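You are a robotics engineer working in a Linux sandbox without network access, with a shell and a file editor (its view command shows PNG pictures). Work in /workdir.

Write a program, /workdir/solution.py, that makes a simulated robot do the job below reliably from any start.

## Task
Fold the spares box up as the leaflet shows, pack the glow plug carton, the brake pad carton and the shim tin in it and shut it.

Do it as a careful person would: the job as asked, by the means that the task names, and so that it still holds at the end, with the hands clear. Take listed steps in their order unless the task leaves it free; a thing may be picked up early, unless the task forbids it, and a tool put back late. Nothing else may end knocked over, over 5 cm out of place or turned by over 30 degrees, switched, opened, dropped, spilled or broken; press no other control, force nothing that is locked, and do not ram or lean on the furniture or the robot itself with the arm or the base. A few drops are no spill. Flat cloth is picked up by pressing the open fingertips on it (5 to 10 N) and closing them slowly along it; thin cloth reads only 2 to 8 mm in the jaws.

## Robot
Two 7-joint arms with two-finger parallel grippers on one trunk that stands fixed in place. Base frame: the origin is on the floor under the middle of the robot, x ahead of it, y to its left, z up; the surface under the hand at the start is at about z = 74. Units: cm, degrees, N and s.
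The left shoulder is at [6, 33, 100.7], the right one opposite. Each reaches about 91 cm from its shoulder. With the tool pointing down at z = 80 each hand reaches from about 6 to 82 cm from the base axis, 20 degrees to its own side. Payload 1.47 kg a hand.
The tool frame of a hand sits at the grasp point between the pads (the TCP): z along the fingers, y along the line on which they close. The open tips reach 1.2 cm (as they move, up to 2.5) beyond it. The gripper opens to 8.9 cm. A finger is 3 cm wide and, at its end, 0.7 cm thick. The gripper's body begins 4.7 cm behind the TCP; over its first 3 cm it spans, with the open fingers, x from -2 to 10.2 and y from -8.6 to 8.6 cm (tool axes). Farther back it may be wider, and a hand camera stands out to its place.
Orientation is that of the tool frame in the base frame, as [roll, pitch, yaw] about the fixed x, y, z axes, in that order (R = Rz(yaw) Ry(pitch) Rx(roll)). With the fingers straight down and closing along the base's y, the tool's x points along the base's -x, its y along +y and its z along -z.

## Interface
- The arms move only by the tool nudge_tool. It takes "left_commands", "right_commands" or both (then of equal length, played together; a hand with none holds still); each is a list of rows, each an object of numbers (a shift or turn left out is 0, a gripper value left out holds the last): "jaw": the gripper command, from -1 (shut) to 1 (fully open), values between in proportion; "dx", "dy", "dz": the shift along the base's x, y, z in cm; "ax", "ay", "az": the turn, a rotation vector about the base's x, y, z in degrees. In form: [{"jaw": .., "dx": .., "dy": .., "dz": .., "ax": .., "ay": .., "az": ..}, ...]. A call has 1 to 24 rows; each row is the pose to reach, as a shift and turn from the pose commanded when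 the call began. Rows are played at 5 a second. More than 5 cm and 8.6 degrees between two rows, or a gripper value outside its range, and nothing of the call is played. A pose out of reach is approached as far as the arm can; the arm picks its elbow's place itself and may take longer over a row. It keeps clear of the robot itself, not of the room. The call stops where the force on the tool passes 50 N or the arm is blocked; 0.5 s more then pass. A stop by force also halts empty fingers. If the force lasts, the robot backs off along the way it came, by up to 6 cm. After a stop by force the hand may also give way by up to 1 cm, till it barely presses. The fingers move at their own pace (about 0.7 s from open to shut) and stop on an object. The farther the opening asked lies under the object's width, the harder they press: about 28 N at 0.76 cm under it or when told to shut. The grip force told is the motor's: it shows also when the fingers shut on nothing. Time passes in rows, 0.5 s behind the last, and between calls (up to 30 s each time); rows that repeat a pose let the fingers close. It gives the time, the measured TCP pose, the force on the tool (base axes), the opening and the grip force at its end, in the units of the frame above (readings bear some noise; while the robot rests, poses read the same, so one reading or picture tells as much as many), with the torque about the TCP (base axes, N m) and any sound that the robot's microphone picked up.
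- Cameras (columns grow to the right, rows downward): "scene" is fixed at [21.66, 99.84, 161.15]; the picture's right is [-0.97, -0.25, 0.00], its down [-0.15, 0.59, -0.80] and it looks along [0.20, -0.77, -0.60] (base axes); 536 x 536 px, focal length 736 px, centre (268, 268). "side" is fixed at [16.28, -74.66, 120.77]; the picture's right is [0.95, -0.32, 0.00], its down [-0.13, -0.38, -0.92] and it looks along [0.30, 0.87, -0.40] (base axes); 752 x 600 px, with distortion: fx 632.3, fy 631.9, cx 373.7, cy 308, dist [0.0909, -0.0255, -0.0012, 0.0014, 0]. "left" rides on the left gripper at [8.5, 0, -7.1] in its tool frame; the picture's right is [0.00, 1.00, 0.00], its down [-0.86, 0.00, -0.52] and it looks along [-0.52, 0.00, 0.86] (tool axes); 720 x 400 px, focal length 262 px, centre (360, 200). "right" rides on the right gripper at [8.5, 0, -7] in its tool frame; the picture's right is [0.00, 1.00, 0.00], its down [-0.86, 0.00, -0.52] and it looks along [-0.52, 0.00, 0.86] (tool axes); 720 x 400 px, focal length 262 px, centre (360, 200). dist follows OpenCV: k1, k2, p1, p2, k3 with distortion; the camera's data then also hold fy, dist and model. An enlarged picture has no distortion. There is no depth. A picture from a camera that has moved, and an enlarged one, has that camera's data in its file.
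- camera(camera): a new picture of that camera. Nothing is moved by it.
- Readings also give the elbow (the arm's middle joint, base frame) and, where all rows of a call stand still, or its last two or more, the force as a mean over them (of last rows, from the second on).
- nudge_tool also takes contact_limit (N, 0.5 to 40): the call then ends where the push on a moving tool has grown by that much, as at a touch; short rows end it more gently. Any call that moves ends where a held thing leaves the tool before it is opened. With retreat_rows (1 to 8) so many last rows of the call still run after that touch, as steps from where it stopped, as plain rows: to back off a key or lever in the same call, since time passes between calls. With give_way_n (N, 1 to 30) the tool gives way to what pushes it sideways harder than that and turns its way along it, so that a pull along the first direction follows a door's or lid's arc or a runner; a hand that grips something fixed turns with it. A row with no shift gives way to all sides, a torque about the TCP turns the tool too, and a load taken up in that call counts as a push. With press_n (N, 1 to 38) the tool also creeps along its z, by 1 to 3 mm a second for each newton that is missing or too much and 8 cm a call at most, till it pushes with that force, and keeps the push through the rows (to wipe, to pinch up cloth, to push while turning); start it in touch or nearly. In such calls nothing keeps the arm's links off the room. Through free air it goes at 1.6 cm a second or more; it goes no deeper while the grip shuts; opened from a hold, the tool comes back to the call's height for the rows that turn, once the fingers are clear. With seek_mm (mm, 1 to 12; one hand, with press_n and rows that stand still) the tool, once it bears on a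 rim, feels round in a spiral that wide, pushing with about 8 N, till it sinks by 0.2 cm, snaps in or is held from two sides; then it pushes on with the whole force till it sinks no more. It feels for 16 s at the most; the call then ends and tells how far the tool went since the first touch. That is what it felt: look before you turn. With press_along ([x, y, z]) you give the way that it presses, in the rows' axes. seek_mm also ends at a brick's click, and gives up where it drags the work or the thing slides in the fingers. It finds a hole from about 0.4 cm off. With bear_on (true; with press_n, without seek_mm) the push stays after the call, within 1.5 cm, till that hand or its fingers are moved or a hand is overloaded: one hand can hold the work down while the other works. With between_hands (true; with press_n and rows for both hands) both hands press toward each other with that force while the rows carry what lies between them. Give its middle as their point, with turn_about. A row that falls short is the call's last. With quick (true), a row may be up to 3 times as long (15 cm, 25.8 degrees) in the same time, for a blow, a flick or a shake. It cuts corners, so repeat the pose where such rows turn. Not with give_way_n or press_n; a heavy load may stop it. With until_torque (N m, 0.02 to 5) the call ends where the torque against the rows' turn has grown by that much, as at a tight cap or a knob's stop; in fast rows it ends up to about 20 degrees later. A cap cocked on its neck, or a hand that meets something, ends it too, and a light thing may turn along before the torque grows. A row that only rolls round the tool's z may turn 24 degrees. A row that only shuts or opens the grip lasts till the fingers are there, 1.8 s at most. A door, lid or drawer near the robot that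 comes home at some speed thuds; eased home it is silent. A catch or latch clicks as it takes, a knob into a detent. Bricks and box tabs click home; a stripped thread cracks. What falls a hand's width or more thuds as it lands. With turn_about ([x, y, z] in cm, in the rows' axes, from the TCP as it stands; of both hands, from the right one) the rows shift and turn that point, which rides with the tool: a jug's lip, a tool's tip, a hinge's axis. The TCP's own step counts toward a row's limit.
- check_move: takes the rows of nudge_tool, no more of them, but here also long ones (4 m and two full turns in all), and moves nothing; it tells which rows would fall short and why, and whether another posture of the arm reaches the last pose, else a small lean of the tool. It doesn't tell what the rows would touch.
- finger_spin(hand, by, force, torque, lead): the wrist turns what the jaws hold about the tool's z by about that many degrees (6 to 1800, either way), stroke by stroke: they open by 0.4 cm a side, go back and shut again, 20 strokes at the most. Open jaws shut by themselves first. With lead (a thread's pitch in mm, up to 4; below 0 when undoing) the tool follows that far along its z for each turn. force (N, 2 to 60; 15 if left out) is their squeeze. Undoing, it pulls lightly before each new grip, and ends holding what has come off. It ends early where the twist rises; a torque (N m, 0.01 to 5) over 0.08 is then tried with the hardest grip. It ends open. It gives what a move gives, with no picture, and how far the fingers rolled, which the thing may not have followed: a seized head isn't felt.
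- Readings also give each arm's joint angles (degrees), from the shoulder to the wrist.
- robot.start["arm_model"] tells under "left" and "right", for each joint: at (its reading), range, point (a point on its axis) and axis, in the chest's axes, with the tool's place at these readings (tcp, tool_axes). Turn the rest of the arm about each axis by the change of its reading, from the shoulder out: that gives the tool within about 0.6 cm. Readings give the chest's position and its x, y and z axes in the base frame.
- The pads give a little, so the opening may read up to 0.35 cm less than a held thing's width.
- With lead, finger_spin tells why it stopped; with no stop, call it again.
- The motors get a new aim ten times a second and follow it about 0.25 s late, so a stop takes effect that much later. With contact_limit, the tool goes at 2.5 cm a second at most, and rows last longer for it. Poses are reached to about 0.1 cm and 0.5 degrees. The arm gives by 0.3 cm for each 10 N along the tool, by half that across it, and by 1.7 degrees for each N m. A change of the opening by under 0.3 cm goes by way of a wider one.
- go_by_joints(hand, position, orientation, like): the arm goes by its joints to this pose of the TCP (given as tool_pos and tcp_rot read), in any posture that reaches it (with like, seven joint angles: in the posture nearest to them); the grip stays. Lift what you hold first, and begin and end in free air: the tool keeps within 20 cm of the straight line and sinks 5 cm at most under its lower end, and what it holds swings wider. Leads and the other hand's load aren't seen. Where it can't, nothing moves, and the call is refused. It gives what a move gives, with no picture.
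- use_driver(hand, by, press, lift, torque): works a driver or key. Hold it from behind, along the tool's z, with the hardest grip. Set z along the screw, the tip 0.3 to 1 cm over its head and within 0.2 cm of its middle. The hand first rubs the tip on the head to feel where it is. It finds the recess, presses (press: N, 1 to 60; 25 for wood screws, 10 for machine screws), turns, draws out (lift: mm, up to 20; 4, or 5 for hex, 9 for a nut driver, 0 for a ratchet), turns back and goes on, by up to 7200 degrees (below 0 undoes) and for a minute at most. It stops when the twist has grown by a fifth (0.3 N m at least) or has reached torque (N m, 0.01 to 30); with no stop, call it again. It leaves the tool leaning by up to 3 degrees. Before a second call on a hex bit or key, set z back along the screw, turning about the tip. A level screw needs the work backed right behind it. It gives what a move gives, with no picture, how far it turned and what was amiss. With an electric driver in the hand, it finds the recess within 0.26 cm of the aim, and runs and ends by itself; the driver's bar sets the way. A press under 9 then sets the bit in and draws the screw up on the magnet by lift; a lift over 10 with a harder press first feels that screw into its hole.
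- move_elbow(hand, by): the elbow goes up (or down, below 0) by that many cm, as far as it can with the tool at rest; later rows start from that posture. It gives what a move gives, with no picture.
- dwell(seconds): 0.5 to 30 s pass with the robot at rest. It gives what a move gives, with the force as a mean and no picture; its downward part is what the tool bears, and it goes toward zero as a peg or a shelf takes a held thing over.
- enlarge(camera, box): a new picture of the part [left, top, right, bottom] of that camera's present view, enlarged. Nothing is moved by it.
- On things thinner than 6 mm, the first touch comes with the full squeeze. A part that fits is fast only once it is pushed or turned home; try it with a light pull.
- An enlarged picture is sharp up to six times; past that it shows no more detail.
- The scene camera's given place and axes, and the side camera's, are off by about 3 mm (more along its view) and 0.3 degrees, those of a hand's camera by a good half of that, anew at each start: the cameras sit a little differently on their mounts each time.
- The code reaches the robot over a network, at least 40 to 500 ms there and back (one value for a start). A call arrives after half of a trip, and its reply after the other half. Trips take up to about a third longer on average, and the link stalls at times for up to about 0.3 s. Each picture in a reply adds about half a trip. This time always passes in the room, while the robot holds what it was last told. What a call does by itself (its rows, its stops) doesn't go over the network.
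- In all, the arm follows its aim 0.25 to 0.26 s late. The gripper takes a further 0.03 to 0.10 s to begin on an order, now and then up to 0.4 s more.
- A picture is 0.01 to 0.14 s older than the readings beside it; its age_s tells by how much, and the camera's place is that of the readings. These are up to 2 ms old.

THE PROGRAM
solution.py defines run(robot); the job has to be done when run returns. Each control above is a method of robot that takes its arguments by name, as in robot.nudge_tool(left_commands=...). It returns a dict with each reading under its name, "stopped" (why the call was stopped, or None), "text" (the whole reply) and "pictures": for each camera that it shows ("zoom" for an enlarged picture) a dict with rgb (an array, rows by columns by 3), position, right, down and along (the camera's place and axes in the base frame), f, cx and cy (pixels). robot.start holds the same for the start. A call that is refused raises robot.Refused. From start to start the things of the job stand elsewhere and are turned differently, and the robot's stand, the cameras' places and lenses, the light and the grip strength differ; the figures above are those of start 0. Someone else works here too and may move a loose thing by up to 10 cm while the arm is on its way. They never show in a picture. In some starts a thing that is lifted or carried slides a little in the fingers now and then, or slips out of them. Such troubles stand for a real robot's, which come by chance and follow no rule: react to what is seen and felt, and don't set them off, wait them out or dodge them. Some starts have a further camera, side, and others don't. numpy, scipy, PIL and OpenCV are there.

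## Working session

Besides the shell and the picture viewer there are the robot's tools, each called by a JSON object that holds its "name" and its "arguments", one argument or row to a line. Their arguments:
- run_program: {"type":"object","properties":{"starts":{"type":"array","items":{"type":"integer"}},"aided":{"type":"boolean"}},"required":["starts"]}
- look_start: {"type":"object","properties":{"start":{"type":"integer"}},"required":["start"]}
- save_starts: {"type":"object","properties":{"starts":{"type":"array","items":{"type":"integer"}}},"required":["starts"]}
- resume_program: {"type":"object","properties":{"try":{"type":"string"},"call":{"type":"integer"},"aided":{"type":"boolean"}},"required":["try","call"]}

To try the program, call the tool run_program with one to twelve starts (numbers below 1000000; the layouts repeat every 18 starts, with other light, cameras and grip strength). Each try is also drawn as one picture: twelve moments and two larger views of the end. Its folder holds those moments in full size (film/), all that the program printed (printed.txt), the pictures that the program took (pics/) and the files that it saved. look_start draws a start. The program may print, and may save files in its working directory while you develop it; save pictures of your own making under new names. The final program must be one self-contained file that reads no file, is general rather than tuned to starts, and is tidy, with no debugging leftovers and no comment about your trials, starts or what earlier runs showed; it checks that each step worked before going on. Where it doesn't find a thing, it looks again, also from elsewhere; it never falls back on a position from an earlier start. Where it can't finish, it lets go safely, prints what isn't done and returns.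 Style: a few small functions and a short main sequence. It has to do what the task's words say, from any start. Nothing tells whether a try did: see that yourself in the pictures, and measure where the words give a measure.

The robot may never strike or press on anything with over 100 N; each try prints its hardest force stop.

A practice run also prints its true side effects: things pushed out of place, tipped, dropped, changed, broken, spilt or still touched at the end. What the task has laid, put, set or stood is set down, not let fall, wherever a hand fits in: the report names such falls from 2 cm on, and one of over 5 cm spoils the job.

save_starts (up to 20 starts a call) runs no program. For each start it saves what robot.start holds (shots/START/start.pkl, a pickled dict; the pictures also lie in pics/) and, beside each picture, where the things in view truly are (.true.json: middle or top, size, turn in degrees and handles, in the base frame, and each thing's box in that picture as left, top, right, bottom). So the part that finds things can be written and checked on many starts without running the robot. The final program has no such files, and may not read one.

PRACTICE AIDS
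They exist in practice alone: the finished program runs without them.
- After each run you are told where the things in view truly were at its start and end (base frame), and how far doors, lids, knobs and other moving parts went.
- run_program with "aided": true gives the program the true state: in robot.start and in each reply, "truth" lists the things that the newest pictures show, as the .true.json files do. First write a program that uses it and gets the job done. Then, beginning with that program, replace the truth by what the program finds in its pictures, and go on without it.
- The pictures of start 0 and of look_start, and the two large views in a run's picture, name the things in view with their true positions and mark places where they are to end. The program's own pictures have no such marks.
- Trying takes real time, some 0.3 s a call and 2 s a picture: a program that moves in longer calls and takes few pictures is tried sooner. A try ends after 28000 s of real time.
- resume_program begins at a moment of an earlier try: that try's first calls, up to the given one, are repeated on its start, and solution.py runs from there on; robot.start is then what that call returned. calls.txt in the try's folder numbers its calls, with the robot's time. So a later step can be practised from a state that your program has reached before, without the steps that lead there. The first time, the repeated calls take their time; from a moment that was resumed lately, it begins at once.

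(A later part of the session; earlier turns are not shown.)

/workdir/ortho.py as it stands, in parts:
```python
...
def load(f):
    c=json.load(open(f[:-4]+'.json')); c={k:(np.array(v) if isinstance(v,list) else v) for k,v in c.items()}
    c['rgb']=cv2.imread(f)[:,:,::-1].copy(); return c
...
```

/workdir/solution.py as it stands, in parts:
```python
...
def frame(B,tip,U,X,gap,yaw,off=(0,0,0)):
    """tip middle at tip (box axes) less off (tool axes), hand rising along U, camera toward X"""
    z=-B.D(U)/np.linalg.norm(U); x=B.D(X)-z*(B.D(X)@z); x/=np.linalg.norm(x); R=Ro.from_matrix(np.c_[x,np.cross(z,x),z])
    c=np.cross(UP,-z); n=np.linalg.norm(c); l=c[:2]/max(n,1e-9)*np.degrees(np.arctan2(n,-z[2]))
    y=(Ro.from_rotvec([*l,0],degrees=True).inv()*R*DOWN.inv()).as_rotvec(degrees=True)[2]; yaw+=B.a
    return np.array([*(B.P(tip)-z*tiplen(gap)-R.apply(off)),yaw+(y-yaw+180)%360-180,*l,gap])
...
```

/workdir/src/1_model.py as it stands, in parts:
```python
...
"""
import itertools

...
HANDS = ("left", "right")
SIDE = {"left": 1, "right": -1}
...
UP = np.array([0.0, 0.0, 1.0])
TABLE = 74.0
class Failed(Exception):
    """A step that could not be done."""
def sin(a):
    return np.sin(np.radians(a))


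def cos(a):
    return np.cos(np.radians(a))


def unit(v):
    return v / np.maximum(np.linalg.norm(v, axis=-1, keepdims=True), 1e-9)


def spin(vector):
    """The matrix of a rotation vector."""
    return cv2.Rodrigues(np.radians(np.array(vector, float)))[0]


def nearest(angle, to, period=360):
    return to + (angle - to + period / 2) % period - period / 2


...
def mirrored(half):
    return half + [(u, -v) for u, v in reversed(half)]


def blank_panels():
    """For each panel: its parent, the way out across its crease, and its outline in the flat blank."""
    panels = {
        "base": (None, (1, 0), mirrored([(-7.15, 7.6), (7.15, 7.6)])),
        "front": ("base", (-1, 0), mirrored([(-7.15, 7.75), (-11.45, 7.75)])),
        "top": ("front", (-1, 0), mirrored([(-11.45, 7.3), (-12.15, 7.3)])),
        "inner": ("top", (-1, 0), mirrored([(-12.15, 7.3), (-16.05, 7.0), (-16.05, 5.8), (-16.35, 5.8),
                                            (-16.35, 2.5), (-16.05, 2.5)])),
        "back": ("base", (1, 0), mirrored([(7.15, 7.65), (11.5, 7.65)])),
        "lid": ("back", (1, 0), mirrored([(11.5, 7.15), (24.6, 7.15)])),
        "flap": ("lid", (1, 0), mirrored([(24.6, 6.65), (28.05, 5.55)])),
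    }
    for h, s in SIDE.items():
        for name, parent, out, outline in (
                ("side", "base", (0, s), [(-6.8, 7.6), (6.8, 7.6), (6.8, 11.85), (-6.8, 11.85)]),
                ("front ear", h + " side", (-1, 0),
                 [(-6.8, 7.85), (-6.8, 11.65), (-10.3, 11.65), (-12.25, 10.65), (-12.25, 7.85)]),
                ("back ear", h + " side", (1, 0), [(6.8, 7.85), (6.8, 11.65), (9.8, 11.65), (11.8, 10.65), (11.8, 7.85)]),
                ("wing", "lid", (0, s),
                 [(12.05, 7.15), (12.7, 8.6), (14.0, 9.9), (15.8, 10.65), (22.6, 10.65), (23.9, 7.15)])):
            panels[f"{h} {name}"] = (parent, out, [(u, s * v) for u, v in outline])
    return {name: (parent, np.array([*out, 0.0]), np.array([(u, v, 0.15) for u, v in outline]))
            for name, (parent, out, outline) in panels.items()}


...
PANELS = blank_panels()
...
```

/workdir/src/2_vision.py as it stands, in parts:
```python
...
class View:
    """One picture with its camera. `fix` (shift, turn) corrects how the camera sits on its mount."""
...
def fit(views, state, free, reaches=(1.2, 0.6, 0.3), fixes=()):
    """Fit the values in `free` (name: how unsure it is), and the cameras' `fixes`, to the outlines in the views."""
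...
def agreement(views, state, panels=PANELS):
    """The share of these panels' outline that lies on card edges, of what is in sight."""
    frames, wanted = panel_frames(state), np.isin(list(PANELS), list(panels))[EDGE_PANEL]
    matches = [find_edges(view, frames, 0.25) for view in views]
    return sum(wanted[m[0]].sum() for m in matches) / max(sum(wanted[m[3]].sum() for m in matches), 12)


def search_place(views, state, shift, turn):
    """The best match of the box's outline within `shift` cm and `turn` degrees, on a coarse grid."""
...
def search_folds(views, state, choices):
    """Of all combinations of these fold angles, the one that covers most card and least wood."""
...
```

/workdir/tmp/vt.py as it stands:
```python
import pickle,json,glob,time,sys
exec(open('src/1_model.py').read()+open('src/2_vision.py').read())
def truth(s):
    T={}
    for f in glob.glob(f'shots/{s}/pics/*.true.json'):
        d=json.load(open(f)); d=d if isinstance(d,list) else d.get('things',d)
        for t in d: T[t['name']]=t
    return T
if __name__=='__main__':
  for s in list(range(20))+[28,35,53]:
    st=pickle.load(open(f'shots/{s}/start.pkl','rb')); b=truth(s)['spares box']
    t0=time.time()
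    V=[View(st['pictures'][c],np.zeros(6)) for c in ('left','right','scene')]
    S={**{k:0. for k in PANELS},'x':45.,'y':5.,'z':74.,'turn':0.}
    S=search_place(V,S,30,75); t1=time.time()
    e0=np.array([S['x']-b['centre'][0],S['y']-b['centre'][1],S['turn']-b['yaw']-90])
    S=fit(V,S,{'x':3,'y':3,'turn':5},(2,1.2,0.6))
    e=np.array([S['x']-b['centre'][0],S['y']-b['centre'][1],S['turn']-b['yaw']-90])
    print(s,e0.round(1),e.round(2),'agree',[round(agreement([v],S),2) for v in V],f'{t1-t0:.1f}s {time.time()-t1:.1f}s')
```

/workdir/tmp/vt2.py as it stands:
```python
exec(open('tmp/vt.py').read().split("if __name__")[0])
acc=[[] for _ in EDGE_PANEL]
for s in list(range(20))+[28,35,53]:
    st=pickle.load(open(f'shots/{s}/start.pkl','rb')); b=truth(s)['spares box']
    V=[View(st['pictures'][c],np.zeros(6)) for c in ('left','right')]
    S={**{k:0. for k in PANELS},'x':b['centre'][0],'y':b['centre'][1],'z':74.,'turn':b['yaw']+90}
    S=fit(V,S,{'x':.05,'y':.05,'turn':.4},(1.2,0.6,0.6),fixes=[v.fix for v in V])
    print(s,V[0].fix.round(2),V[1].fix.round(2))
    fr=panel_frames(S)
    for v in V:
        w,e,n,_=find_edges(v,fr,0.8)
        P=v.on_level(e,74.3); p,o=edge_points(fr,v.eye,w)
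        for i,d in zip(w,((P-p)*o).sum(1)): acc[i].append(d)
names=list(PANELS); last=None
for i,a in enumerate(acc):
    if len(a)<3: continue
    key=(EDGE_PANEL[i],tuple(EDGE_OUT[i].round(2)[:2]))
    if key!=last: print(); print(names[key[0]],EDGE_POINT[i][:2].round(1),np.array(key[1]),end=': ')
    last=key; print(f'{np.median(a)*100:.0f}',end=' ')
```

```bash
cd /workdir && python3 - <<'EOF'
s=open('src/1_model.py').read()
a=s.index('    panels = {\n'); b=s.index('            panels[f"{h} {name}"]')
s=s[:a]+'''    panels = {
        "base": (None, (1, 0), mirrored([(-7.15, 7.65), (7.15, 7.65)])),
        "front": ("base", (-1, 0), mirrored([(-7.15, 7.8), (-11.45, 7.8)])),
        "top": ("front", (-1, 0), mirrored([(-11.45, 7.4), (-12.15, 7.4)])),
        "inner": ("top", (-1, 0), mirrored([(-12.15, 7.4), (-16.27, 7.1), (-16.27, 5.9), (-16.57, 5.9),
                                            (-16.57, 2.5), (-16.27, 2.5)])),
        "back": ("base", (1, 0), mirrored([(7.15, 7.75), (11.45, 7.75)])),
        "lid": ("back", (1, 0), mirrored([(11.45, 7.2), (24.8, 7.2)])),
        "flap": ("lid", (1, 0), mirrored([(24.8, 6.8), (28.35, 5.6)])),
    }
    for h, s in SIDE.items():
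        for name, parent, out, outline in (
                ("side", "base", (0, s), [(-6.8, 7.65), (6.8, 7.65), (6.8, 12.0), (-6.8, 12.0)]),
                ("front ear", h + " side", (-1, 0),
                 [(-6.8, 7.95), (-6.8, 11.8), (-10.45, 11.8), (-12.4, 10.8), (-12.4, 7.95)]),
                ("back ear", h + " side", (1, 0), [(6.8, 7.95), (6.8, 11.8), (9.9, 11.8), (11.9, 10.8), (11.9, 7.95)]),
                ("wing", "lid", (0, s),
                 [(12.05, 7.2), (12.75, 8.7), (14.3, 9.9), (16.2, 10.75), (22.85, 10.75), (24.25, 7.2)])):
'''+s[b:]
open('src/1_model.py','w').write(s)
EOF
python3 tmp/vt2.py | awk 'NR<=23{gsub(/[\[\]]/," "); for(i=2;i<=13;i++){m[i]+=$i/23; q[i]+=$i*$i/23}; next} {print} END{for(i=2;i<=13;i++) printf "%.2f(%.2f) ",m[i],sqrt(q[i]-m[i]^2)}'
```

```text
inner [-12.4   7.4] [-0.07  1.  ]: 2 1 1 2 1 1 1 
inner [-16.3   6.8] [-1.  0.]: -0 0 -1 0 0 0 0 -1 1 0 0 0 0 0 0 0 2 -2 -1 -0 -0 0 -1 0 -0 
inner [-16.   -7.1] [-0.07 -1.  ]: 1 1 1 0 1 1 1 
back [11.4 -7.5] [ 1. -0.]: 9 
lid [24.5  7.2] [-0.  1.]: 8 
lid [24.8  6.9] [ 1. -0.]: 9 9 
lid [24.5 -7.2] [-0. -1.]: 9 13 
flap [25.1  6.7] [0.32 0.95]: -0 -1 -1 -1 -2 -3 
flap [28.4  5.3] [ 1. -0.]: -1 -0 0 1 1 1 0 0 1 1 2 1 0 0 0 1 1 2 -0 -1 
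flap [28.1 -5.7] [ 0.32 -0.95]: -3 -2 -1 -1 -1 -1 
left side [ 6.5 12. ] [0. 1.]: -2 -1 -1 -1 -0 -1 -1 -1 -0 1 -1 -1 -1 -1 -0 -1 -1 -1 -1 0 -1 -1 -1 -1 
left front ear [-7.1 11.8] [0. 1.]: -0 -0 0 -0 0 0 
left front ear [-10.8  11.6] [-0.46  0.89]: -1 -0 0 
left front ear [-12.4  10.5] [-1.  0.]: 3 2 2 2 2 
left back ear [ 7.1 11.8] [-0.  1.]: 1 0 1 0 -0 
left back ear [10.2 11.7] [0.45 0.89]: 1 -0 1 0 
left back ear [11.9 10.5] [ 1. -0.]: 3 4 3 2 
left wing [12.6  8.4] [-0.91  0.42]: 0 
left wing [13.   8.9] [-0.61  0.79]: -2 2 -3 
left wing [14.6 10. ] [-0.41  0.91]: 0 3 5 
left wing [16.5 10.8] [-0.  1.]: -0 -1 -1 0 -0 -1 -1 -0 -0 -1 -1 -3 
left wing [23.  10.5] [0.93 0.37]: -2 -1 -0 -1 -2 1 
right side [  6.5 -12. ] [-0. -1.]: -2 -1 -0 -0 -0 -0 -0 -0 -1 -1 -1 -1 -1 -1 -2 -1 -1 -1 -0 -1 -0 -2 -1 -1 
right front ear [ -7.1 -11.8] [-0. -1.]: -1 0 -0 -0 0 0 
right front ear [-10.8 -11.6] [-0.46 -0.89]: -1 0 1 
right front ear [-12.4 -10.5] [-1. -0.]: 1 2 2 2 2 
right back ear [  7.1 -11.8] [ 0. -1.]: 1 -0 0 -0 0 
right back ear [ 10.2 -11.7] [ 0.45 -0.89]: 1 1 1 2 
right back ear [ 11.9 -10.5] [1. 0.]: 2 2 2 2 1 
right wing [12.6 -8.4] [-0.91 -0.42]: 0 
right wing [13.  -8.9] [-0.61 -0.79]: -3 1 -2 
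right wing [ 14.6 -10. ] [-0.41 -0.91]: -1 3 6 
right wing [ 16.5 -10.8] [ 0. -1.]: -0 -0 -1 -1 -1 -1 -1 -1 -1 -1 -1 -2 
right wing [ 23.  -10.5] [ 0.93 -0.37]: -1 -1 -1 -0 -1 1 
-0.04(0.09) 0.01(0.10) -0.07(0.17) -0.02(0.08) -0.06(0.10) 0.01(0.05) -0.00(0.13) 0.00(0.09) -0.04(0.20) -0.02(0.09) 0.01(0.10) -0.01(0.08) 
```

```bash
cd /workdir && for r in 035 036 038; do echo == $r; sed -n '/^def run/,$p' runs/${r}_start0/solution.py; cut -c1-150 runs/${r}_start0/printed.txt | head -24; done
```

```text
== 035
def run(robot):
    A=Arms(robot); A.cam('left'); A.cam('side'); B=Box(A)
    h='left'; o='right'; adopt(A,h,94,0); adopt(A,o,-86,3)
    liftoff(A,h); A.move(h,A.shifted(h,UP*4),B.at((15,18,8),90,(0,50)))
    A.move(o,B.at((-6.7,0,6),-90)); A.move(o,B.at((-6.7,0,4),-90),contact_limit=4,step=0.3)
    A.move(o,*[A.cmd[o]]*8,press_n=24,press_along=[0,0,-1]); A.cam('side'); log(A,B,o); liftoff(A,o); A.cam('side'); B=Box(A)
    A.move(o,B.at((-6.8,0,7),-90,gap=3),B.at((-6.8,0,2.2),-90,gap=3)); A.jaw(o,0); log(A,B,o,f"w={A.r['right_gripper_width']}")
    A.move(o,A.shifted(o,UP*7+B.D(-3,0,0)),step=2); A.cam('side'); B=Box(A); log(A,B,o)
    f=lambda u,w: B.at((u,6,w),90,(0,50))
    A.move(h,B.at((16,15,2),90,(0,50)),B.at((16,9,2),90,(0,50)))
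    A.play({h:[B.at((15,7.5,2.5),90,(0,50))],o:[A.shifted(o,-UP*7)]},step=1); A.cam('side'); log(A,B,h)
    for p in [(13.5,4),(11.5,6),(9.5,7.5),(8.3,8.5),(7.3,9),(6.2,9.3)]:
        A.move(h,f(*p),f(*p),step=1); A.cam('side'); log(A,B,h,str(B.R.inv().apply(A.force(o)).round(0)))
    A.zoom('side',B.P(2,0,9),44); A.dwell(5)
    A.move(h,f(9,8),f(13,6),B.at((15,18,6),90,(0,50)),B.at((5,22,10),90)); A.jaw(o,3); liftoff(A,o,7); A.move(o,B.at((-5,-18,10),-90,gap=3)); A.cam('side'); A.cam('scene'); log(A,B,h); B=Box(A)
    pack(A,B,'left','glow plug carton',(-1.6,-4),5.2); pack(A,B,'left','brake pad carton',(-1.4,4),5.6); A.move(h,B.at((0,22,10),90,gap=3))
    pack(A,B,'right','shim tin',(3,0),4.1); A.move(o,B.at((0,-20,12),-90,gap=3)); A.cam('side'); log(A,B,o)
    A.zoom('side',B.P(2,0,9),44)
    heard: click, click
 r tip [-6.29  0.05  3.79] F [-3. -5. 19.] LS=89 RS=90 LF=91 RF=91 LB=90 RB=90 FW=91 WT=90 IW=89 box 41.9,-3.0 -86 
w=0.98 r tip [-6.79 -0.05  2.14] F [-0. -0. -0.] RF=90 IW=91 box 41.6,-3.1 -86 
 r tip [-6.9  -0.08  9.34] F [-1. -0. -0.] LF=90 box 38.7,-3.2 -86 
 l tip [15.11  7.35  2.32] F [-2.  3. -2.] BW=26 LID=6 LW=5 box 38.9,-3.3 -88 t4 
[-1. -6.  4.] l tip [13.83  6.1   3.87] F [ 1.  6. -3.] BW=44 box 38.8,-3.9 -91 t3 
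[-2. -6.  5.] l tip [11.73  5.97  5.82] F [ 1.  5. -3.] BW=64 LID=1 box 38.8,-3.9 -92 t5 
[-4. -6.  8.] l tip [9.78 6.03 7.33] F [ 3.  6. -4.] BW=80 box 38.9,-3.8 -92 t8 
[-5. -6. 10.] l tip [8.81 6.08 8.41] F [ 4.  6. -6.] BW=86 LID=-2 LW=0 box 38.9,-3.8 -91 t11 
[-7. -6. 10.] l tip [7.95 6.21 8.94] F [ 6.  8. -4.] BW=91 LID=2 box 38.9,-3.4 -89 t12 
[-7. -5.  8.] l tip [6.79 6.04 9.51] F [ 6.  6. -2.] LB=92 LID=17 LW=5 box 38.4,-3.1 -86 t5 
 l tip [ 5.23 21.79 10.01] F [ 0. -1. -0.] LB=90 FW=89 LID=26 LW=1 box 38.6,-3.1 -86 
glow plug carton 5.21 time_s: 293.2 [ 0.    0.03 -0.02]
SHORT left stopped in row 8 (right hand): the force on the tool passed its limit at 54 N (the reading []
brake pad carton 5.59 time_s: 311.7 [ 0.01 -0.07 -0.28]
shim tin 4.01 time_s: 326.0 [-0.05 -0.01 -0.24]
 r tip [  0.28 -19.78  11.98] F [1. 1. 0.] RB=86 box 38.6,-3.2 -86 
== 036
def run(robot):
    A=Arms(robot); A.cam('left'); A.cam('side'); B=Box(A); bw,lid=43.6,25.4
    adopt(A,'left',94,3); adopt(A,'right',-86,3)
    both=lambda f,*ps,**kw: A.play({h:[f(B,h,*p) for p in ps] for h in HANDS},**kw)
    def lg(t=''):
        A.cam('side'); log(A,B,'left',t); log(A,B,'right',f"w {A.r['left_gripper_width']} {A.r['right_gripper_width']}")
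    A.play({h:[B.at((12,SIDE[h]*22,20),SIDE[h]*90,gap=5)] for h in HANDS})
    both(wingpose,(bw,lid,0,5,6),(bw,lid,0,5,0),(bw,lid,0,5,0)); both(wingpose,(bw,lid,0,0,0)); lg('pinch'); A.zoom('side',B.P(8,0,12),50)
    for h in HANDS:
        A.move(h,*[wingpose(B,h,bw,lid,t,0) for t in [*np.linspace(0,100,14),100,100]]); lg('roll')
        if h=='right': A.zoom('side',B.P(8,0,12),50)
        A.move(h,*[wingpose(B,h,bw,lid,t,0) for t in np.linspace(100,55,7)])
    both(wingpose,(bw,lid,55,2,0)); both(wingpose,(bw,lid,55,2,6)); lg('off')
    both(squeezepose,(bw,lid,12,20,13),(bw,lid,10.5,20),(bw,lid,8,20),(bw,lid,6.6,20),(bw,lid,6.6,20),step=1.5); lg('sq'); A.zoom('side',B.P(8,0,12),50)
    for p in [(67,34,6.6,5),(90,38,6.6,-10),(91,50,6.6,-15),(91,60,6.6,-20),(91,68,6.6,-20)]:
        both(squeezepose,p,p,step=0.7); lg(str(p))
    A.zoom('side',B.P(0,0,6),36)
    both(squeezepose,(91,68,9,-20),(91,68,16,-20),step=1.5); lg('rel'); A.dwell(5); lg()
    A.zoom('side',B.P(0,0,6),36)
pinch l tip [13.06  9.59 10.54] F [ 1.  0. -0.] LS=89 RS=90 LF=90 RF=90 LB=90 RB=86 BW=44 LID=25 box 38.6,-3.2 -86 
w 0.27 0.28 r tip [13.26 -9.76 10.78] F [-1.  1. -1.]  box 38.6,-3.2 -86 
roll l tip [11.    6.86 11.41] F [-0.  0. -0.] WT=89 LW=100 box 38.7,-3.2 -86 
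w 0.32 0.28 r tip [13.3  -9.75 10.78] F [ 1. -0.  0.]  box 38.7,-3.2 -86 
roll l tip [11.33  8.55 11.23] F [ 1. -1. -1.] LW=54 RW=100 box 38.8,-3.4 -85 
w 0.27 0.33 r tip [11.15 -6.78 11.61] F [-1.  1.  1.]  box 38.8,-3.4 -85 
off l tip [11.87  9.91 17.14] F [-0.  1. -1.] BW=42 LID=26 LW=51 RW=52 box 38.8,-3.4 -85 
w 1.98 1.99 r tip [11.97 -9.83 17.34] F [ 0.  0. -1.]  box 38.8,-3.4 -85 
sq l tip [11.22  7.27 12.44] F [-0.  3.  1.] BW=36 LID=30 LW=102 RW=102 box 38.7,-3.4 -85 
w 0.02 0.01 r tip [11.47 -7.25 12.74] F [ 0. -4.  1.]  box 38.7,-3.4 -85 
(67, 34, 6.6, 5) l tip [ 4.43  7.2  12.55] F [-0.  4. -0.] BW=57 LID=37 LW=99 box 38.3,-3.5 -85 
w 0.02 0.01 r tip [ 4.64 -7.43 12.76] F [ 0. -3.  1.]  box 38.3,-3.5 -85 
(90, 38, 6.6, -10) l tip [-0.63  7.35 10.02] F [-1.  1.  1.] RB=88 LID=46 LW=96 box 38.1,-3.4 -85 
w 0.02 0.01 r tip [-0.63 -7.38 10.13] F [ 0. -4. -1.]  box 38.1,-3.4 -85 
(91, 50, 6.6, -15) l tip [-2.08  7.25  7.92] F [-0.  0. -0.] FW=89 IW=90 LW=56 RW=59 box 38.2,-3.4 -85 
w 0.02 0.01 r tip [-1.76 -7.39  8.31] F [-0.  1.  0.]  box 38.2,-3.4 -85 
(91, 60, 6.6, -20) l tip [-2.51  7.3   6.24] F [ 0.  1. -0.]  box 38.2,-3.4 -85 
w 0.02 0.01 r tip [-2.34 -7.22  6.57] F [ 0.  0. -0.]  box 38.2,-3.4 -85 
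(91, 68, 6.6, -20) l tip [-2.67  7.18  5.09] F [1. 1. 2.]  box 38.2,-3.4 -85 
w 0.02 0.01 r tip [-2.44 -7.28  5.21] F [ 0. -0.  0.]  box 38.2,-3.4 -85 
rel l tip [-2.57 16.52  5.02] F [ 0. -0. -0.]  box 37.9,-3.2 -87 
w 0.02 0.01 r tip [ -2.61 -16.59   5.21] F [ 0.  0. -0.]  box 37.9,-3.2 -87 
 l tip [-2.58 16.51  5.02] F [-0.  0. -0.]  box 37.9,-3.2 -87 
w 0.02 0.01 r tip [ -2.61 -16.59   5.22] F [-0. -0. -0.]  box 37.9,-3.2 -87 
== 038
def run(robot):
    A=Arms(robot); A.cam('left'); A.cam('side'); B=Box(A); bw,lid=42,26
    adopt(A,'left',150,2); adopt(A,'right',-140,2)
    both=lambda f,*ps,**kw: A.play({h:[f(B,h,*p) for p in ps] for h in HANDS},**kw)
    def lg(t=''):
        A.cam('side'); log(A,B,'left',t); print('   r',tip(A,B,'right'),B.R.inv().apply(A.force('right')).round(0),A.r['left_gripper_width'],A.r['right_gripper_width'])
    A.play({h:[A.shifted(h,B.D(0,SIDE[h]*6,0))] for h in HANDS})
    both(vpose,(bw,lid,15,11,35,3,2),(bw,lid,8.6,11,35,3,2)); lg('pre'); A.zoom('side',B.P(8,0,12),40)
    for p in [(62,28,8.6,10.5),(78,32,8.6,9.7),(86,36,8.5,9),(86,36,6.8,9),(91,45,6.8,9),(91,55,6.8,9),(91,64,6.8,9),(91,64,8,9)]:
        both(vpose,p,p,step=0.7); lg(str(p))
        if p[1]==45: A.zoom('side',B.P(0,0,6),36)
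    A.move('left',vpose(B,'left',91,64,11,9,lift=4)); lg('A off')
    A.zoom('side',B.P(0,0,6),36)
pre l tip [17.17  7.47 10.76] F [0. 0. 1.] LS=89 RS=90 LF=90 LB=90 RB=86 WT=89 BW=42 LID=26 LW=51 RW=52 box 38.8,-3.4 -85 
   r [17.1  -7.44 10.81] [ 0. -0.  1.] 2.99 3.0
(62, 28, 8.6, 10.5) l tip [ 9.84  7.51 13.64] F [ 0.  0. -0.] RF=90 RB=87 BW=60 LID=30 box 38.8,-3.3 -85 
   r [10.02 -7.49 13.53] [-1.  0. -0.] 2.99 3.0
(78, 32, 8.6, 9.7) l tip [ 5.    7.41 13.  ] F [-0. -0. -1.] BW=72 LID=37 box 38.1,-3.5 -85 
   r [ 5.02 -7.58 12.95] [ 0. -0.  0.] 2.99 3.0
(86, 36, 8.5, 9) l tip [ 2.66  7.42 11.65] F [ 0. -0.  0.] RB=89 BW=79 LID=44 box 37.9,-3.4 -85 
   r [ 2.58 -7.35 11.47] [1. 0. 0.] 2.99 3.0
(86, 36, 6.8, 9) l tip [ 2.77  6.05 11.65] F [0. 7. 2.] BW=77 LW=90 RW=90 box 37.9,-3.5 -85 
   r [ 2.73 -6.21 11.54] [-1. -7. -2.] 3.09 3.1
(91, 45, 6.8, 9) l tip [ 0.35  6.05 10.2 ] F [0. 7. 0.] BW=88 LID=46 RW=92 box 37.7,-3.6 -85 
   r [ 0.36 -6.18 10.09] [-0. -7.  1.] 3.09 3.06
(91, 55, 6.8, 9) l tip [-0.91  5.95  8.75] F [1. 7. 1.] BW=91 LID=54 LW=93 RW=93 box 37.5,-3.7 -85 
   r [-0.88 -6.22  8.72] [ 1. -6.  1.] 3.09 3.06
(91, 64, 6.8, 9) l tip [-1.48  5.99  7.77] F [ 1.  5. -0.] LID=61 box 37.4,-3.6 -85 
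   r [-1.42 -6.19  7.71] [ 0. -5.  2.] 3.09 3.02
(91, 64, 8, 9) l tip [-1.52  6.86  7.8 ] F [-0. -1. -1.] LW=87 RW=87 box 37.3,-3.7 -85 
   r [-1.43 -7.04  7.75] [-0. -0. -0.] 2.99 3.02
A off l tip [ 0.08  9.87 11.35] F [-1. -0.  0.]  box 37.3,-3.7 -85 
   r [-1.43 -7.04  7.75] [ 0. -1.  0.] 2.99 3.02
```

```bash
cd /workdir && for r in 039 029 026; do echo == $r; sed -n '/^def run/,$p' runs/${r}_start0/solution.py; done; cut -c1-130 runs/026_start0/printed.txt | head -42;  cut -c1-130 runs/029_start0/printed.txt | head -30; cut -c1-130 runs/027_start0/printed.txt | head -30
```

```text
== 039
def run(robot):
    A=Arms(robot); A.cam('left'); A.cam('side'); B=Box(A)
    adopt(A,'left',184,3); adopt(A,'right',-176,3); h='right'; o='left'
    def lg(t=''):
        A.cam('side'); log(A,B,h,t+' '+str(B.R.inv().apply(A.force(o)).round(0)))
    A.move(h,vpose(B,h,90,66,8,9),step=0.5); lg('down')
    A.move(h,vpose(B,h,90,66,11,9,lift=4),step=1); lg('off'); A.dwell(10); lg('10s')
    A.move(o,B.at((9.5,6,12),90,(10,20)),B.at((9.5,0,8),90,(15,20)),B.at((7.45,0,3),90,(15,20),0,(-0.65,0,0)))
    al=90-A.ang('LID'); T=flappos(al,0,3.45); print(al,T)
    def face(p,lean): return B.at(p,-180,(lean,0),0,(1.55,0,-1.3))
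    A.move(h,B.at((-8,-14,13),-180),B.at((-13,-3,12),-180))
    def edge(al,fl,lean):
        p=flappos(al,fl,3.45); return B.at(p,-90,(lean,0),0,(0.65,0,0.9))
    q=edge(al,0,15); q[:3]+=B.D(-1.5,0,0); A.move(h,B.at((-13,-3,12),-90),q)
    A.move(h,edge(al,0,15),step=0.5); lg('edge')
    for p in [(al-1,12,15),(al-2,25,15),(al-2,45,10),(al-2,70,0),(al-2,90,-5)]:
        q=edge(*p); q[:3]+=B.D(0.4,0,0); A.move(h,q,q,step=0.3); lg(str(p))
    A.zoom('side',B.P(0,0,6),36)
== 029
def run(robot):
    A=Arms(robot); A.cam('left'); A.cam('side'); B=Box(A)
    h='right'; A.cmd[h][6]=0; A.dirty[h]=False
    for dz in (0.8,0.3,0.2,0.2,0.2,-0.3,-0.3,-0.3,-0.3):
        q=A.shifted(h,UP*dz); A.move(h,q,q,q); log(A,B,h,f"{dz} w={A.r['right_gripper_width']}")
    print([l for l in A.r['text'].split('\n') if 'joint' not in l and 'chest' not in l][-6:])
    A.jaw(h,3); A.move(h,A.shifted(h,UP*7)); log(A,B,h)
    A.zoom('side',B.P(-3,0,2),26)
== 026
def run(robot):
    A=Arms(robot); B=Box(A)
    A.play({h:[B.at((0,SIDE[h]*16,10),SIDE[h]*135)] for h in HANDS})
    for h in ('right','left'):
        s=SIDE[h]; o=OTHER[h]; B=Box(A)
        swap(A,B,h,(2,s*13.3,8),(1,-s*2.5),32)
        lift_edge(A,B,h,(2,s*7.6),(0,s),4.25,s*180)
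        B=Box(A)
        overfold(A,B,h,(2,s*7.6),(0,s),4.25,s*180,150,wait=12)
        A.cam(o)
    for h in ('left','right'):
        s=SIDE[h]; o=OTHER[h]; B=Box(A)
        if h=='right': swap(A,B,h,(-9,s*13,8),(3.4,-s*2.5),32)
        fold_ear(A,B,h,1,163)
        fold_ear(A,B,h,-1,163)
        A.move(h,B.at((-9,s*13,8),s*180))
        A.cam(o)
    A.move(h,B.at((-17,0,7),s*90))
    B=Box(A)
    lift_edge(A,B,h,(-11.8,0),(-1,0),4.25,s*90,amax=70,push=19,first=10,parts=1)
    B=Box(A); precurl(A,B,h)
    B=Box(A); front(A,B,h)
    A.zoom('side',B.P(-3,0,2),30)
hold l tip [1.05 2.54 0.99] F [-7.  6. 31.]  box 42.2,-3.1 -86 
edge r tip [  1.97 -12.57   0.  ] F [ -1. -16.   6.]  box 42.2,-3.1 -86 
lift 48 give 0.87 r tip [  1.97 -11.29   2.96] F [ -1. -12.   7.] RS=44 box 42.2,-3.1 -86 
rel r tip [  2.   -13.67   3.48] F [-1.  0. -1.] RS=18 box 42.2,-3.1 -86 
max r tip [ 2.06 -5.42  2.22] F [-3. -7.  9.] RS=141 RF=-13 RB=-13 box 42.2,-3.1 -86 
max r tip [ 2.05 -5.22  1.92] F [-3. -5. 12.] RS=147 RF=-28 RB=-28 box 42.2,-3.1 -86 
back r tip [  2.11 -10.4    6.84] F [-0. -0. -2.] RS=89 RF=-19 RB=-19 box 42.3,-3.1 -86 
hold r tip [ 1.03 -2.4   1.01] F [-7. -1. 31.]  box 42.2,-3.0 -86 
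edge l tip [ 1.78 12.55 -0.02] F [-1. 16.  9.]  box 42.2,-3.0 -86 
lift 48 give 1.06 l tip [ 1.83 11.24  2.8 ] F [-3. 15.  8.] LS=42 box 42.3,-3.1 -86 
rel l tip [ 1.8  13.78  3.43] F [1. 0. 0.] LS=16 box 42.3,-3.1 -86 
max l tip [2.1  5.5  2.34] F [-0.  4.  8.] LS=138 LF=-7 LB=-7 box 42.4,-3.2 -86 
max l tip [2.13 5.18 1.97] F [-0.  4. 13.] LS=146 LF=-27 LB=-27 box 42.4,-3.2 -86 
back l tip [ 2.03 10.56  6.94] F [-0. -0.  1.] LS=88 LF=-15 LB=-15 box 42.4,-3.2 -86 
ear l tip [7.   7.09 1.45] F [1. 0. 0.] LS=90 LB=114 box 42.4,-3.2 -86 
pinch l tip [4.89 7.08 1.4 ] F [0. 1. 0.] LB=162 box 42.4,-3.2 -86 
back l tip [9.52 7.45 6.98] F [ 0. -0. -0.] LS=87 LB=90 box 42.4,-3.1 -86 
ear l tip [-6.96  7.15  1.39] F [-1.  0.  0.] LS=90 LF=114 box 42.4,-3.1 -86 
pinch l tip [-4.75  7.16  1.47] F [-0.  2.  2.] LF=162 box 42.5,-3.1 -86 
back l tip [-9.39  7.72  6.96] F [ 0. -0.  0.] LS=88 LF=90 box 42.5,-3.1 -86 
hold l tip [3.45 2.41 1.  ] F [-7.  5. 31.]  box 42.3,-3.3 -86 
ear r tip [ 7.1  -7.01  1.15] F [1. 0. 0.] RB=108 box 42.4,-3.3 -86 
pinch r tip [ 5.02 -7.12  1.18] F [ 2. -2.  1.] RS=97 RB=165 box 42.4,-3.3 -86 
back r tip [ 9.49 -7.5   6.73] F [ 1. -1.  0.] RS=89 RB=90 box 42.4,-3.3 -86 
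ear r tip [-6.95 -7.14  1.22] F [-0.  1.  1.] RF=116 box 42.4,-3.3 -86 
SHORT right stopped in row 6 (right hand): the held thing left the tool; the commanded pose is now the []
pinch r tip [-4.99 -7.25  1.3 ] F [-2. -4. -0.] RS=92 RF=166 box 42.5,-3.2 -86 
back r tip [-9.36 -7.34  6.69] F [-1.  1. -0.] RS=89 RF=92 box 42.4,-3.2 -87 
edge r tip [-16.83  -0.05   0.02] F [-10.  -3.   9.]  box 42.5,-3.2 -87 
lift 70 give 0.61 r tip [-14.09  -0.25   3.87] F [-8. -5.  8.] WT=17 IW=49 box 42.8,-3.3 -87 
rel r tip [-18.21  -0.05   4.53] F [ 1.  1. -0.] WT=4 IW=20 box 42.8,-3.3 -87 
curl r tip [-12.22  -0.08   2.46] F [-7. -0.  2.] FW=20 WT=40 IW=51 box 42.8,-3.3 -87 
curl r tip [-11.21  -0.06   3.19] F [-10.  -2.   6.] FW=32 WT=53 IW=42 box 42.8,-3.3 -87 
curl r tip [-9.88  0.02  2.85] F [-24.  -6.  22.] LF=92 FW=33 WT=128 IW=-9 box 43.1,-3.2 -87 
curl r tip [-8.94 -0.05  1.55] F [-1. -0.  4.] LF=100 RF=100 FW=6 WT=139 IW=18 box 43.4,-3.2 -86 
back r tip [-15.41   0.04   7.31] F [ 1. -0.  1.] LF=90 RF=92 FW=10 WT=81 IW=6 box 43.4,-3.2 -86 
fw r tip [-8.35 -0.09  3.52] F [-2. -0. -0.] FW=27 box 43.3,-3.2 -86 
fw r tip [-6.75 -0.06  4.8 ] F [-5. -1.  5.] FW=49 WT=104 box 43.3,-3.2 -86 
fw r tip [-5.16  0.05  5.45] F [-9. -2. 13.] LF=105 RF=102 FW=68 WT=108 IW=-6 box 43.3,-3.2 -86 
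fw r tip [-5.53  0.06  5.02] F [-3.  1.  4.] LF=109 RF=98 FW=80 WT=98 IW=-1 box 43.3,-3.2 -86 
fw r tip [-5.59  0.01  4.2 ] F [-2. -1.  4.] LS=91 LF=112 RF=102 FW=85 box 43.3,-3.2 -86 
fw r tip [-5.24  0.01  4.04] F [ 1. -3. 20.] RF=94 WT=94 IW=8 box 43.3,-3.2 -86 
0.8 w=1.84 r tip [-6.42  0.07  1.93] F [ 4. -1. 11.] LS=90 RS=90 LF=90 RF=90 LB=90 RB=90 FW=88 WT=95 IW=64 box 42.8,-3.3 -86 
0.3 w=1.84 r tip [-6.42  0.07  1.94] F [6. 1. 4.]  box 42.8,-3.3 -86 
0.2 w=1.84 r tip [-6.44  0.07  1.94] F [7. 2. 1.] IW=65 box 42.8,-3.3 -86 
0.2 w=1.84 r tip [-6.48  0.05  1.93] F [10.  2. -0.] WT=93 box 42.8,-3.3 -86 
0.2 w=1.26 r tip [-6.81  0.01  2.18] F [ 4.  2. -0.] WT=72 IW=101 box 42.7,-3.3 -86 
-0.3 w=1.26 r tip [-6.81  0.01  2.17] F [ 1. -0.  3.]  box 42.7,-3.3 -86 
-0.3 w=1.22 r tip [-6.82  0.01  2.17] F [-2. -2. 11.]  box 42.7,-3.3 -86 
-0.3 w=1.22 r tip [-6.79  0.02  2.17] F [-5. -5. 18.] FW=90 WT=70 IW=104 box 42.7,-3.3 -86 
-0.3 w=1.22 r tip [-6.78  0.01  2.16] F [-6. -7. 25.]  box 42.7,-3.3 -86 
['right_wrist_force: [-5.8, -7.4, 24.7]', 'right_mean force: [-5.96, -7.48, 25.31]', 'right_torque: [-0.1, 0.14, -0.06]', 'right_g
 r tip [-6.96 -0.07  7.98] F [-0.  1.  0.] LS=88 WT=76 IW=102 box 42.7,-3.3 -86 
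hold l tip [3.6  2.62 1.01] F [ 2.  0. 35.] LS=88 RS=89 LF=90 RF=92 LB=90 RB=90 WT=4 IW=20 box 42.8,-3.3 -87 
raise r tip [-14.79   0.08   0.59] F [-2.  0.  1.] FW=7 WT=16 IW=43 box 42.8,-3.3 -87 
raise r tip [-13.92  -0.05   0.46] F [-3. -0.  1.] FW=12 WT=17 IW=46 box 42.8,-3.3 -87 
raise r tip [-13.35  -0.06   0.98] F [-8. -2.  1.] FW=17 box 42.8,-3.3 -87 
raise r tip [-12.38   0.     1.64] F [-5. -1.  1.] FW=37 WT=12 IW=29 box 42.8,-3.3 -87 
raise r tip [-10.83   0.09   2.58] F [-4. -0.  0.] FW=60 WT=9 IW=23 box 42.8,-3.3 -87 
raise r tip [-8.73  0.02  3.28] F [-7.  2. -1.] FW=91 WT=7 box 42.8,-3.3 -87 
back r tip [-14.27   0.12   4.77] F [-0.  0.  0.] FW=51 box 42.8,-3.3 -86 
roll r tip [-8.22  0.03  6.04] F [-0.  0. -0.] FW=81 box 42.8,-3.3 -86 
roll r tip [-6.68  0.05  6.43] F [-1. -1.  0.] FW=90 IW=24 box 42.8,-3.3 -86 
roll r tip [-5.32  0.11  6.12] F [-3. -0.  3.] LF=92 WT=19 IW=43 box 42.8,-3.3 -86 
roll r tip [-4.    0.17  5.17] F [-2.  1.  3.] LF=95 RF=95 WT=42 IW=47 box 42.8,-3.3 -86 
roll r tip [-3.59  0.19  4.04] F [-0.  1.  4.] WT=64 box 42.8,-3.3 -86 
roll r tip [-3.77  0.25  2.94] F [ 0. -1.  5.] LF=89 RF=90 FW=87 WT=91 IW=43 box 42.8,-3.3 -86 
back r tip [-8.66  0.04  8.32] F [ 0. -1.  1.] FW=52 WT=52 IW=24 box 42.8,-3.3 -86 
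fw r tip [-5.47 -0.04  4.98] F [-1.  0.  0.] FW=75 box 42.8,-3.3 -86 
fw r tip [-4.42 -0.06  5.36] F [-3. -0. -1.] FW=91 box 42.8,-3.3 -86 
fw r tip [-5.36 -0.06  4.97] F [-3. -0. -1.] LF=96 RF=96 box 42.8,-3.3 -86 
fw r tip [-5.48  0.15  4.08] F [-4. -0.  2.] LF=93 RF=93 WT=66 IW=27 box 42.8,-3.3 -86 
SHORT right stopped in row 4 (right hand): the held thing left the tool; the commanded pose is now the []
fw r tip [-5.79  0.04  2.58] F [-1.  0.  3.] LF=91 RF=91 FW=89 WT=91 IW=38 box 42.8,-3.3 -86 
fw r tip [-6.14  0.06  1.96] F [-3. -0.  7.] LS=90 FW=91 WT=98 IW=53 box 42.8,-3.3 -86 
fw r tip [-6.32  0.06  1.9 ] F [ 1. -2.  9.] LF=90 FW=89 IW=60 box 42.8,-3.3 -86 
fw r tip [-6.38  0.04  1.91] F [ 3. -2. 13.] WT=96 IW=62 box 42.8,-3.3 -86 
fw r tip [-6.38  0.05  1.91] F [-3. -8. 30.]  box 42.8,-3.3 -86 
end r tip [-6.81 -0.1   7.82] F [-1.  0. -0.] LS=88 FW=52 WT=55 IW=32 box 42.8,-3.3 -86 
```

```bash
cd /workdir
cat > src/3_arms.py <<'EOF'

# ---------------------------------------------------------------- the arms
# A pose is [x, y, z of the TCP, yaw, lean about x, lean about y, jaw opening].

DOWN = np.diag([-1.0, 1.0, -1.0])
OPEN = 8.9


def tip_length(gap):
    """How far the fingertips reach beyond the TCP at this opening."""
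    return np.interp(gap, [0, 2.2, 4.44, 6.7, 8.9], [2.44, 2.48, 2.36, 1.95, 1.24])


def orientation(pose):
    return spin([pose[4], pose[5], 0]) @ spin(UP * pose[3]) @ DOWN


def make_pose(tcp, R, yaw_near, gap):
    axis = np.cross(UP, -R[:, 2])
    lean = unit(axis) * np.degrees(np.arctan2(np.linalg.norm(axis), -R[2, 2]))
    turn = spin(-lean) @ R @ DOWN
    return np.array([*tcp, nearest(np.degrees(np.arctan2(turn[1, 0], turn[0, 0])), yaw_near), *lean[:2], gap])


def shifted(pose, by=(0, 0, 0), gap=None):
    return np.array([*(pose[:3] + by), *pose[3:6], pose[6] if gap is None else gap])


def stretch(h, pose):
    """How far the wrist is from the shoulder; the arm ends at about 72."""
    return np.linalg.norm(pose[:3] - 24.7 * orientation(pose)[:, 2] - [6, 33 * SIDE[h], 100.7])


class Arms:
    """Plays poses on the two arms and keeps what they last were told and what they read."""

    def __init__(self, robot):
        self.robot, self.reading, self.clicks = robot, robot.start, 0
        self.pose, self.unsure = {}, set()
        for h in HANDS:
            wrist = robot.start["arm_model"][h]
            middle = make_pose(*self.measured(h), 0, 0)[3] - wrist["at"][6] * np.sign(wrist["axis"][6][2])
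            yaw = nearest(middle, 150 * SIDE[h]) + wrist["at"][6] * np.sign(wrist["axis"][6][2])
            self.pose[h] = make_pose(*self.measured(h), yaw, min(self.width(h), OPEN))

    def call(self, name, **arguments):
        self.reading = getattr(self.robot, name)(**arguments)
        self.clicks += sum(line.count("click") for line in self.reading["text"].splitlines() if "heard" in line)

    def measured(self, h):
        turn = Rotation.from_euler("xyz", self.reading[h + "_tcp_rot"], degrees=True)
        return np.array(self.reading[h + "_tool_pos"], float), turn.as_matrix()

    def force(self, h):
        return np.array(self.reading.get(h + "_mean force", self.reading[h + "_wrist_force"]), float)

    def width(self, h):
        return max(self.reading[h + "_gripper_width"], 0)

    def sync(self, h):
        self.pose[h] = make_pose(*self.measured(h), self.pose[h][3], self.pose[h][6])

    def spheres(self, h):
        """Balls (x, y, z, radius) that cover this hand and its forearm."""
        tcp, R = self.measured(h)
        half = self.width(h) / 2
        hand = np.array([(0, half, 0.8, 2), (0, -half, 0.8, 2), (0, 2.5 + half / 1.5, -3, 3), (0, -2.5 - half / 1.5, -3, 3),
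                         (0, 2.5, -7, 3.8), (0, -2.5, -7, 3.8), (0, 0, -12, 5.5), (-4.4, 0, -10, 3), (8.6, 0, -8, 3),
                         (5.5, 0, -11, 2), (0, 0, -18, 5.5), (0, 0, -25, 7)])
        forearm = np.linspace(tcp - 25 * R[:, 2], self.reading[h + "_elbow"], 6)[1:]
        return np.r_[np.c_[tcp + hand[:, :3] @ R.T, hand[:, 3]], np.c_[forearm, np.full(5, 8)]]

    def rows(self, ways, step):
        """Poses from the present ones through the ways, close enough together to be played."""
        rows = [np.array([self.pose[h] for h in ways])]
        for goal in np.array(list(ways.values())).swapaxes(0, 1):
            d = goal - rows[-1]
            need = np.maximum(np.linalg.norm(d[:, :3], axis=1) / step, (abs(d[:, 3]) + np.hypot(d[:, 4], d[:, 5])) / 8)
            rows += list(np.linspace(rows[-1], goal, max(1, int(np.ceil(need.max() - 1e-6))) + 1)[1:])
        return rows[1:]

    def commands(self, h, poses):
        start, rows = self.pose[h], []
        for before, pose in zip([start, *poses], poses):
            turn = Rotation.from_matrix(orientation(pose) @ orientation(start).T).as_rotvec(degrees=True)
            rows.append(dict(zip(("dx", "dy", "dz", "ax", "ay", "az"), map(float, [*(pose[:3] - start[:3]), *turn]))))
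            if abs(pose[6] - before[6]) > 1e-6:
                rows[-1]["jaw"] = float(np.clip(2 * pose[6] / OPEN - 1, -1, 1))
        return rows

    def play(self, ways, step=4.0, carrying=False, **options):
        """Take each hand through its poses. True if a touch or the loss of a carried thing ended that early."""
        rows = self.rows(ways, step)
        while rows:
            part = np.array(rows[:21])
            self.call("nudge_tool", **{h + "_commands": self.commands(h, part[:, k]) for k, h in enumerate(ways)}, **options)
            stopped = self.reading["stopped"] or ""
            row = re.search(r"row (\d+)", stopped)
            done = min(int(row.group(1)), len(part)) if row else len(part)
            short = "short by" in self.reading["text"]
            for h, pose in zip(ways, part[done - 1]):
                self.pose[h] = pose.copy()
                if stopped or short or "press_n" in options:
                    self.sync(h)
                    self.unsure.add(h)
            miss = max(np.linalg.norm(self.pose[h][:3] - pose[:3]) for h, pose in zip(ways, part[-1]))
            if "left the tool" in stopped and not carrying:
                rows = self.rows(dict(zip(ways, np.array(rows[done - 1:]).swapaxes(0, 1))), max(step, 1))
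            elif stopped and ("contact_limit" in options or "left the tool" in stopped):
                return True
            elif stopped or short and miss > 1.5:
                raise Failed(stopped or "a place is out of reach")
            else:
                rows = self.rows(dict(zip(ways, np.array(rows[21:]).swapaxes(0, 1))), step * 1.1) if rows[21:] else []
        for h in self.unsure & set(ways):
            if not options and np.linalg.norm(self.force(h)) < 2.5:
                self.sync(h)
                self.unsure.remove(h)
        return False

    def move(self, h, *poses, **options):
        return self.play({h: poses}, **options)

    def nudge(self, h, by, **options):
        return self.move(h, *[shifted(self.pose[h], by)] * 2, **options)

    def jaw(self, h, gap):
        self.move(h, shifted(self.pose[h], gap=gap))
        return self.width(h)

    def press(self, h, force, pose=None, rows=4, **options):
        self.move(h, *[self.pose[h] if pose is None else pose] * rows, press_n=force, press_along=[0, 0, -1], **options)

    def lift_off(self, h, by=3.5):
        """Go straight up out of a touch. Only in free air does the reading show what the arm is told."""
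        self.unsure.add(h)
        self.move(h, shifted(self.pose[h], UP * by))

    def travel(self, goals, over=10):
        """Take hands to their goals by a way on which the TCPs stay `over` cm above the table."""
        def raised(pose):
            return shifted(pose, UP * max(0, TABLE + over - pose[2]))

        self.play({h: [raised(self.pose[h]), raised(goal), goal] for h, goal in goals.items()})

    def wait(self, seconds):
        self.call("dwell", seconds=seconds)

EOF
cat > src/4_box.py <<'EOF'

# ---------------------------------------------------------------- where the box is

class Box:
    """The box's place and fold angles as last seen, and hand poses given in its frame."""

    def __init__(self, arms):
        self.arms, self.views = arms, []
        self.state = {**dict.fromkeys(PANELS, 0.0), "x": 45.0, "y": 5.0, "z": TABLE, "turn": 0.0}
        self.fix = {camera: np.zeros(6) for camera in (*HANDS, "scene")}

    def way(self, uvw):
        return spin(UP * self.state["turn"]) @ uvw

    def point(self, uvw):
        return self.way(uvw) + [self.state[k] for k in "xyz"]

    def local(self, point):
        return (point - self.point((0, 0, 0))) @ spin(UP * self.state["turn"])

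    def at(self, tip, yaw, lean=(0, 0), gap=0.0, off=(0, 0, 0)):
        """The pose with the point `off` from the fingertips' middle at `tip`, the hand leaning toward (u, v)."""
        tilt = self.way((-lean[1], lean[0], 0))
        tcp = self.point(tip) + spin(tilt) @ (UP * tip_length(gap) - self.way(off))
        return np.array([*tcp, yaw + self.state["turn"], *tilt[:2], gap])

    def aimed(self, tip, rise, camera, gap, yaw_near):
        """The pose with the fingertips' middle at `tip`, the hand along `rise`, its camera toward `camera`."""
        z = -unit(self.way(rise))
        y = unit(np.cross(z, self.way(camera)))
        return make_pose(self.point(tip) - z * tip_length(gap), np.c_[np.cross(y, z), y, z], yaw_near + self.state["turn"], gap)

    def lookout(self, h, u, v, w, yaw=90):
        """The pose in which the hand's camera looks straight down from (u, v to the hand's side, w)."""
        toward = np.array([-cos(yaw), -SIDE[h] * sin(yaw), 0])
        return self.at((u, SIDE[h] * v, w) - 3 * toward - 11.5 * UP, SIDE[h] * yaw, -31 * toward[:2], OPEN)

    def view(self, camera, picture=None):
        picture = picture or self.arms.robot.camera(camera=camera)["pictures"][camera]
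        return View(picture, self.fix[camera], [s for h in HANDS if h != camera for s in self.arms.spheres(h)])

    def look(self, cameras=HANDS, *folds):
        """Take pictures and follow the box in them. Each of `folds` gives creases with the angles to try together.

        Gives how far the box has moved; if it is not near its last place, it is searched for.
        """
        self.views = views = [self.view(camera) for camera in cameras]
        free = {"x": 1.5, "y": 1.5, "turn": 4, **{name: 8 for choices in folds for name in choices}}
        for reach in (0, 12):
            state = search_place(views, self.state, reach, 36) if reach else self.state
            for choices in folds:
                state = search_folds(views, state, choices)
            state = fit(views, state, free)
            if agreement(views, state) > 0.62:
                moved = np.hypot(state["x"] - self.state["x"], state["y"] - self.state["y"])
                moved += abs(state["turn"] - self.state["turn"]) / 5
                self.state = state
                return moved
        raise Failed("the box is not where it was")

    def survey(self, *folds):
        """Look down on the box with both hands, again from its new place if it has moved."""
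        height = 38 if self.state["back"] > 15 else 30
        for _ in range(3):
            self.arms.travel({h: self.lookout(h, 4, 7.5, height) for h in HANDS}, over=height - 13)
            if self.look(HANDS, *folds) < 4:
                return
        raise Failed("the box does not stay in one place")


def find_blank(arms, box):
    """Find the flat blank, and learn from it how the hand cameras sit on their mounts."""
    views = [box.view(camera, arms.robot.start["pictures"].get(camera)) for camera in box.fix]
    for _ in range(3):
        rough = search_place(views, {**box.state, "x": 45.0, "y": 5.0, "turn": 0.0}, 30, 75)
        box.state = fit(views, rough, {"x": 3, "y": 3, "turn": 5}, (2, 1.2, 0.6))
        if agreement(views, box.state) < 0.6:
            box.state.update(x=45.0, y=0.0, turn=0.0)
        views = []
        for poses in ({h: box.lookout(h, 4, 7.5, 32) for h in HANDS},
                      {h: box.at((8, SIDE[h] * 13, 15), SIDE[h] * 180, (-8, SIDE[h] * 10), OPEN) for h in HANDS}):
            arms.travel(poses, over=18)
            views += [box.view(h) for h in HANDS]
        state = fit(views, box.state, {"x": 2, "y": 2, "turn": 4, "z": 0.05}, (1.5, 0.8, 0.4, 0.3), [box.fix[h] for h in HANDS])
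        if min(agreement([view], state) for view in views) > 0.8:
            box.state, box.views = state, views
            return
        for h in HANDS:
            box.fix[h][:] = 0
        views = views[2:] + [box.view("scene")]
    raise Failed("the blank was not found")

EOF
sed -i 's/^import itertools$/import itertools\nimport re/' src/1_model.py
grep -h -i -m3 "short\|reach" runs/03[01]_start0/printed.txt | cut -c1-400; python3 - <<'EOF'
import pickle
st=pickle.load(open('/workdir/shots/17/start.pkl','rb'))
for h in ('left','right'): print(st['arm_model'][h]['axis'][6],st['arm_model'][h]['at'],st[h+'_tcp_rot'])
EOF
```

```text
SHORT right stopped in row 10 (left hand): the force on the tool passed its limit at 63 N (the reading []
SHORT left stopped in row 10 (left hand): the force on the tool passed its limit at 63 N (the reading []
SHORT left None ['left hand out of reach, approached as far as the arm can: row 6 (row 6: the arm is stretched; short by 0.9 cm and 0.0 degrees)']
SHORT right stopped in row 1 (right hand): the force on the tool passed its limit at 50 N (the reading []
[0.0, 0.0, 1.0] [92.77, -38.54, -64.32, 118.61, -34.53, 82.1, -140.23] [180.0, 0.0, 180.0]
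[0.0001, 0.0001, -1.0] [-58.75, 29.3, 76.91, 99.48, -29.51, 75.34, -155.53] [180.0, 0.0, -180.0]
```

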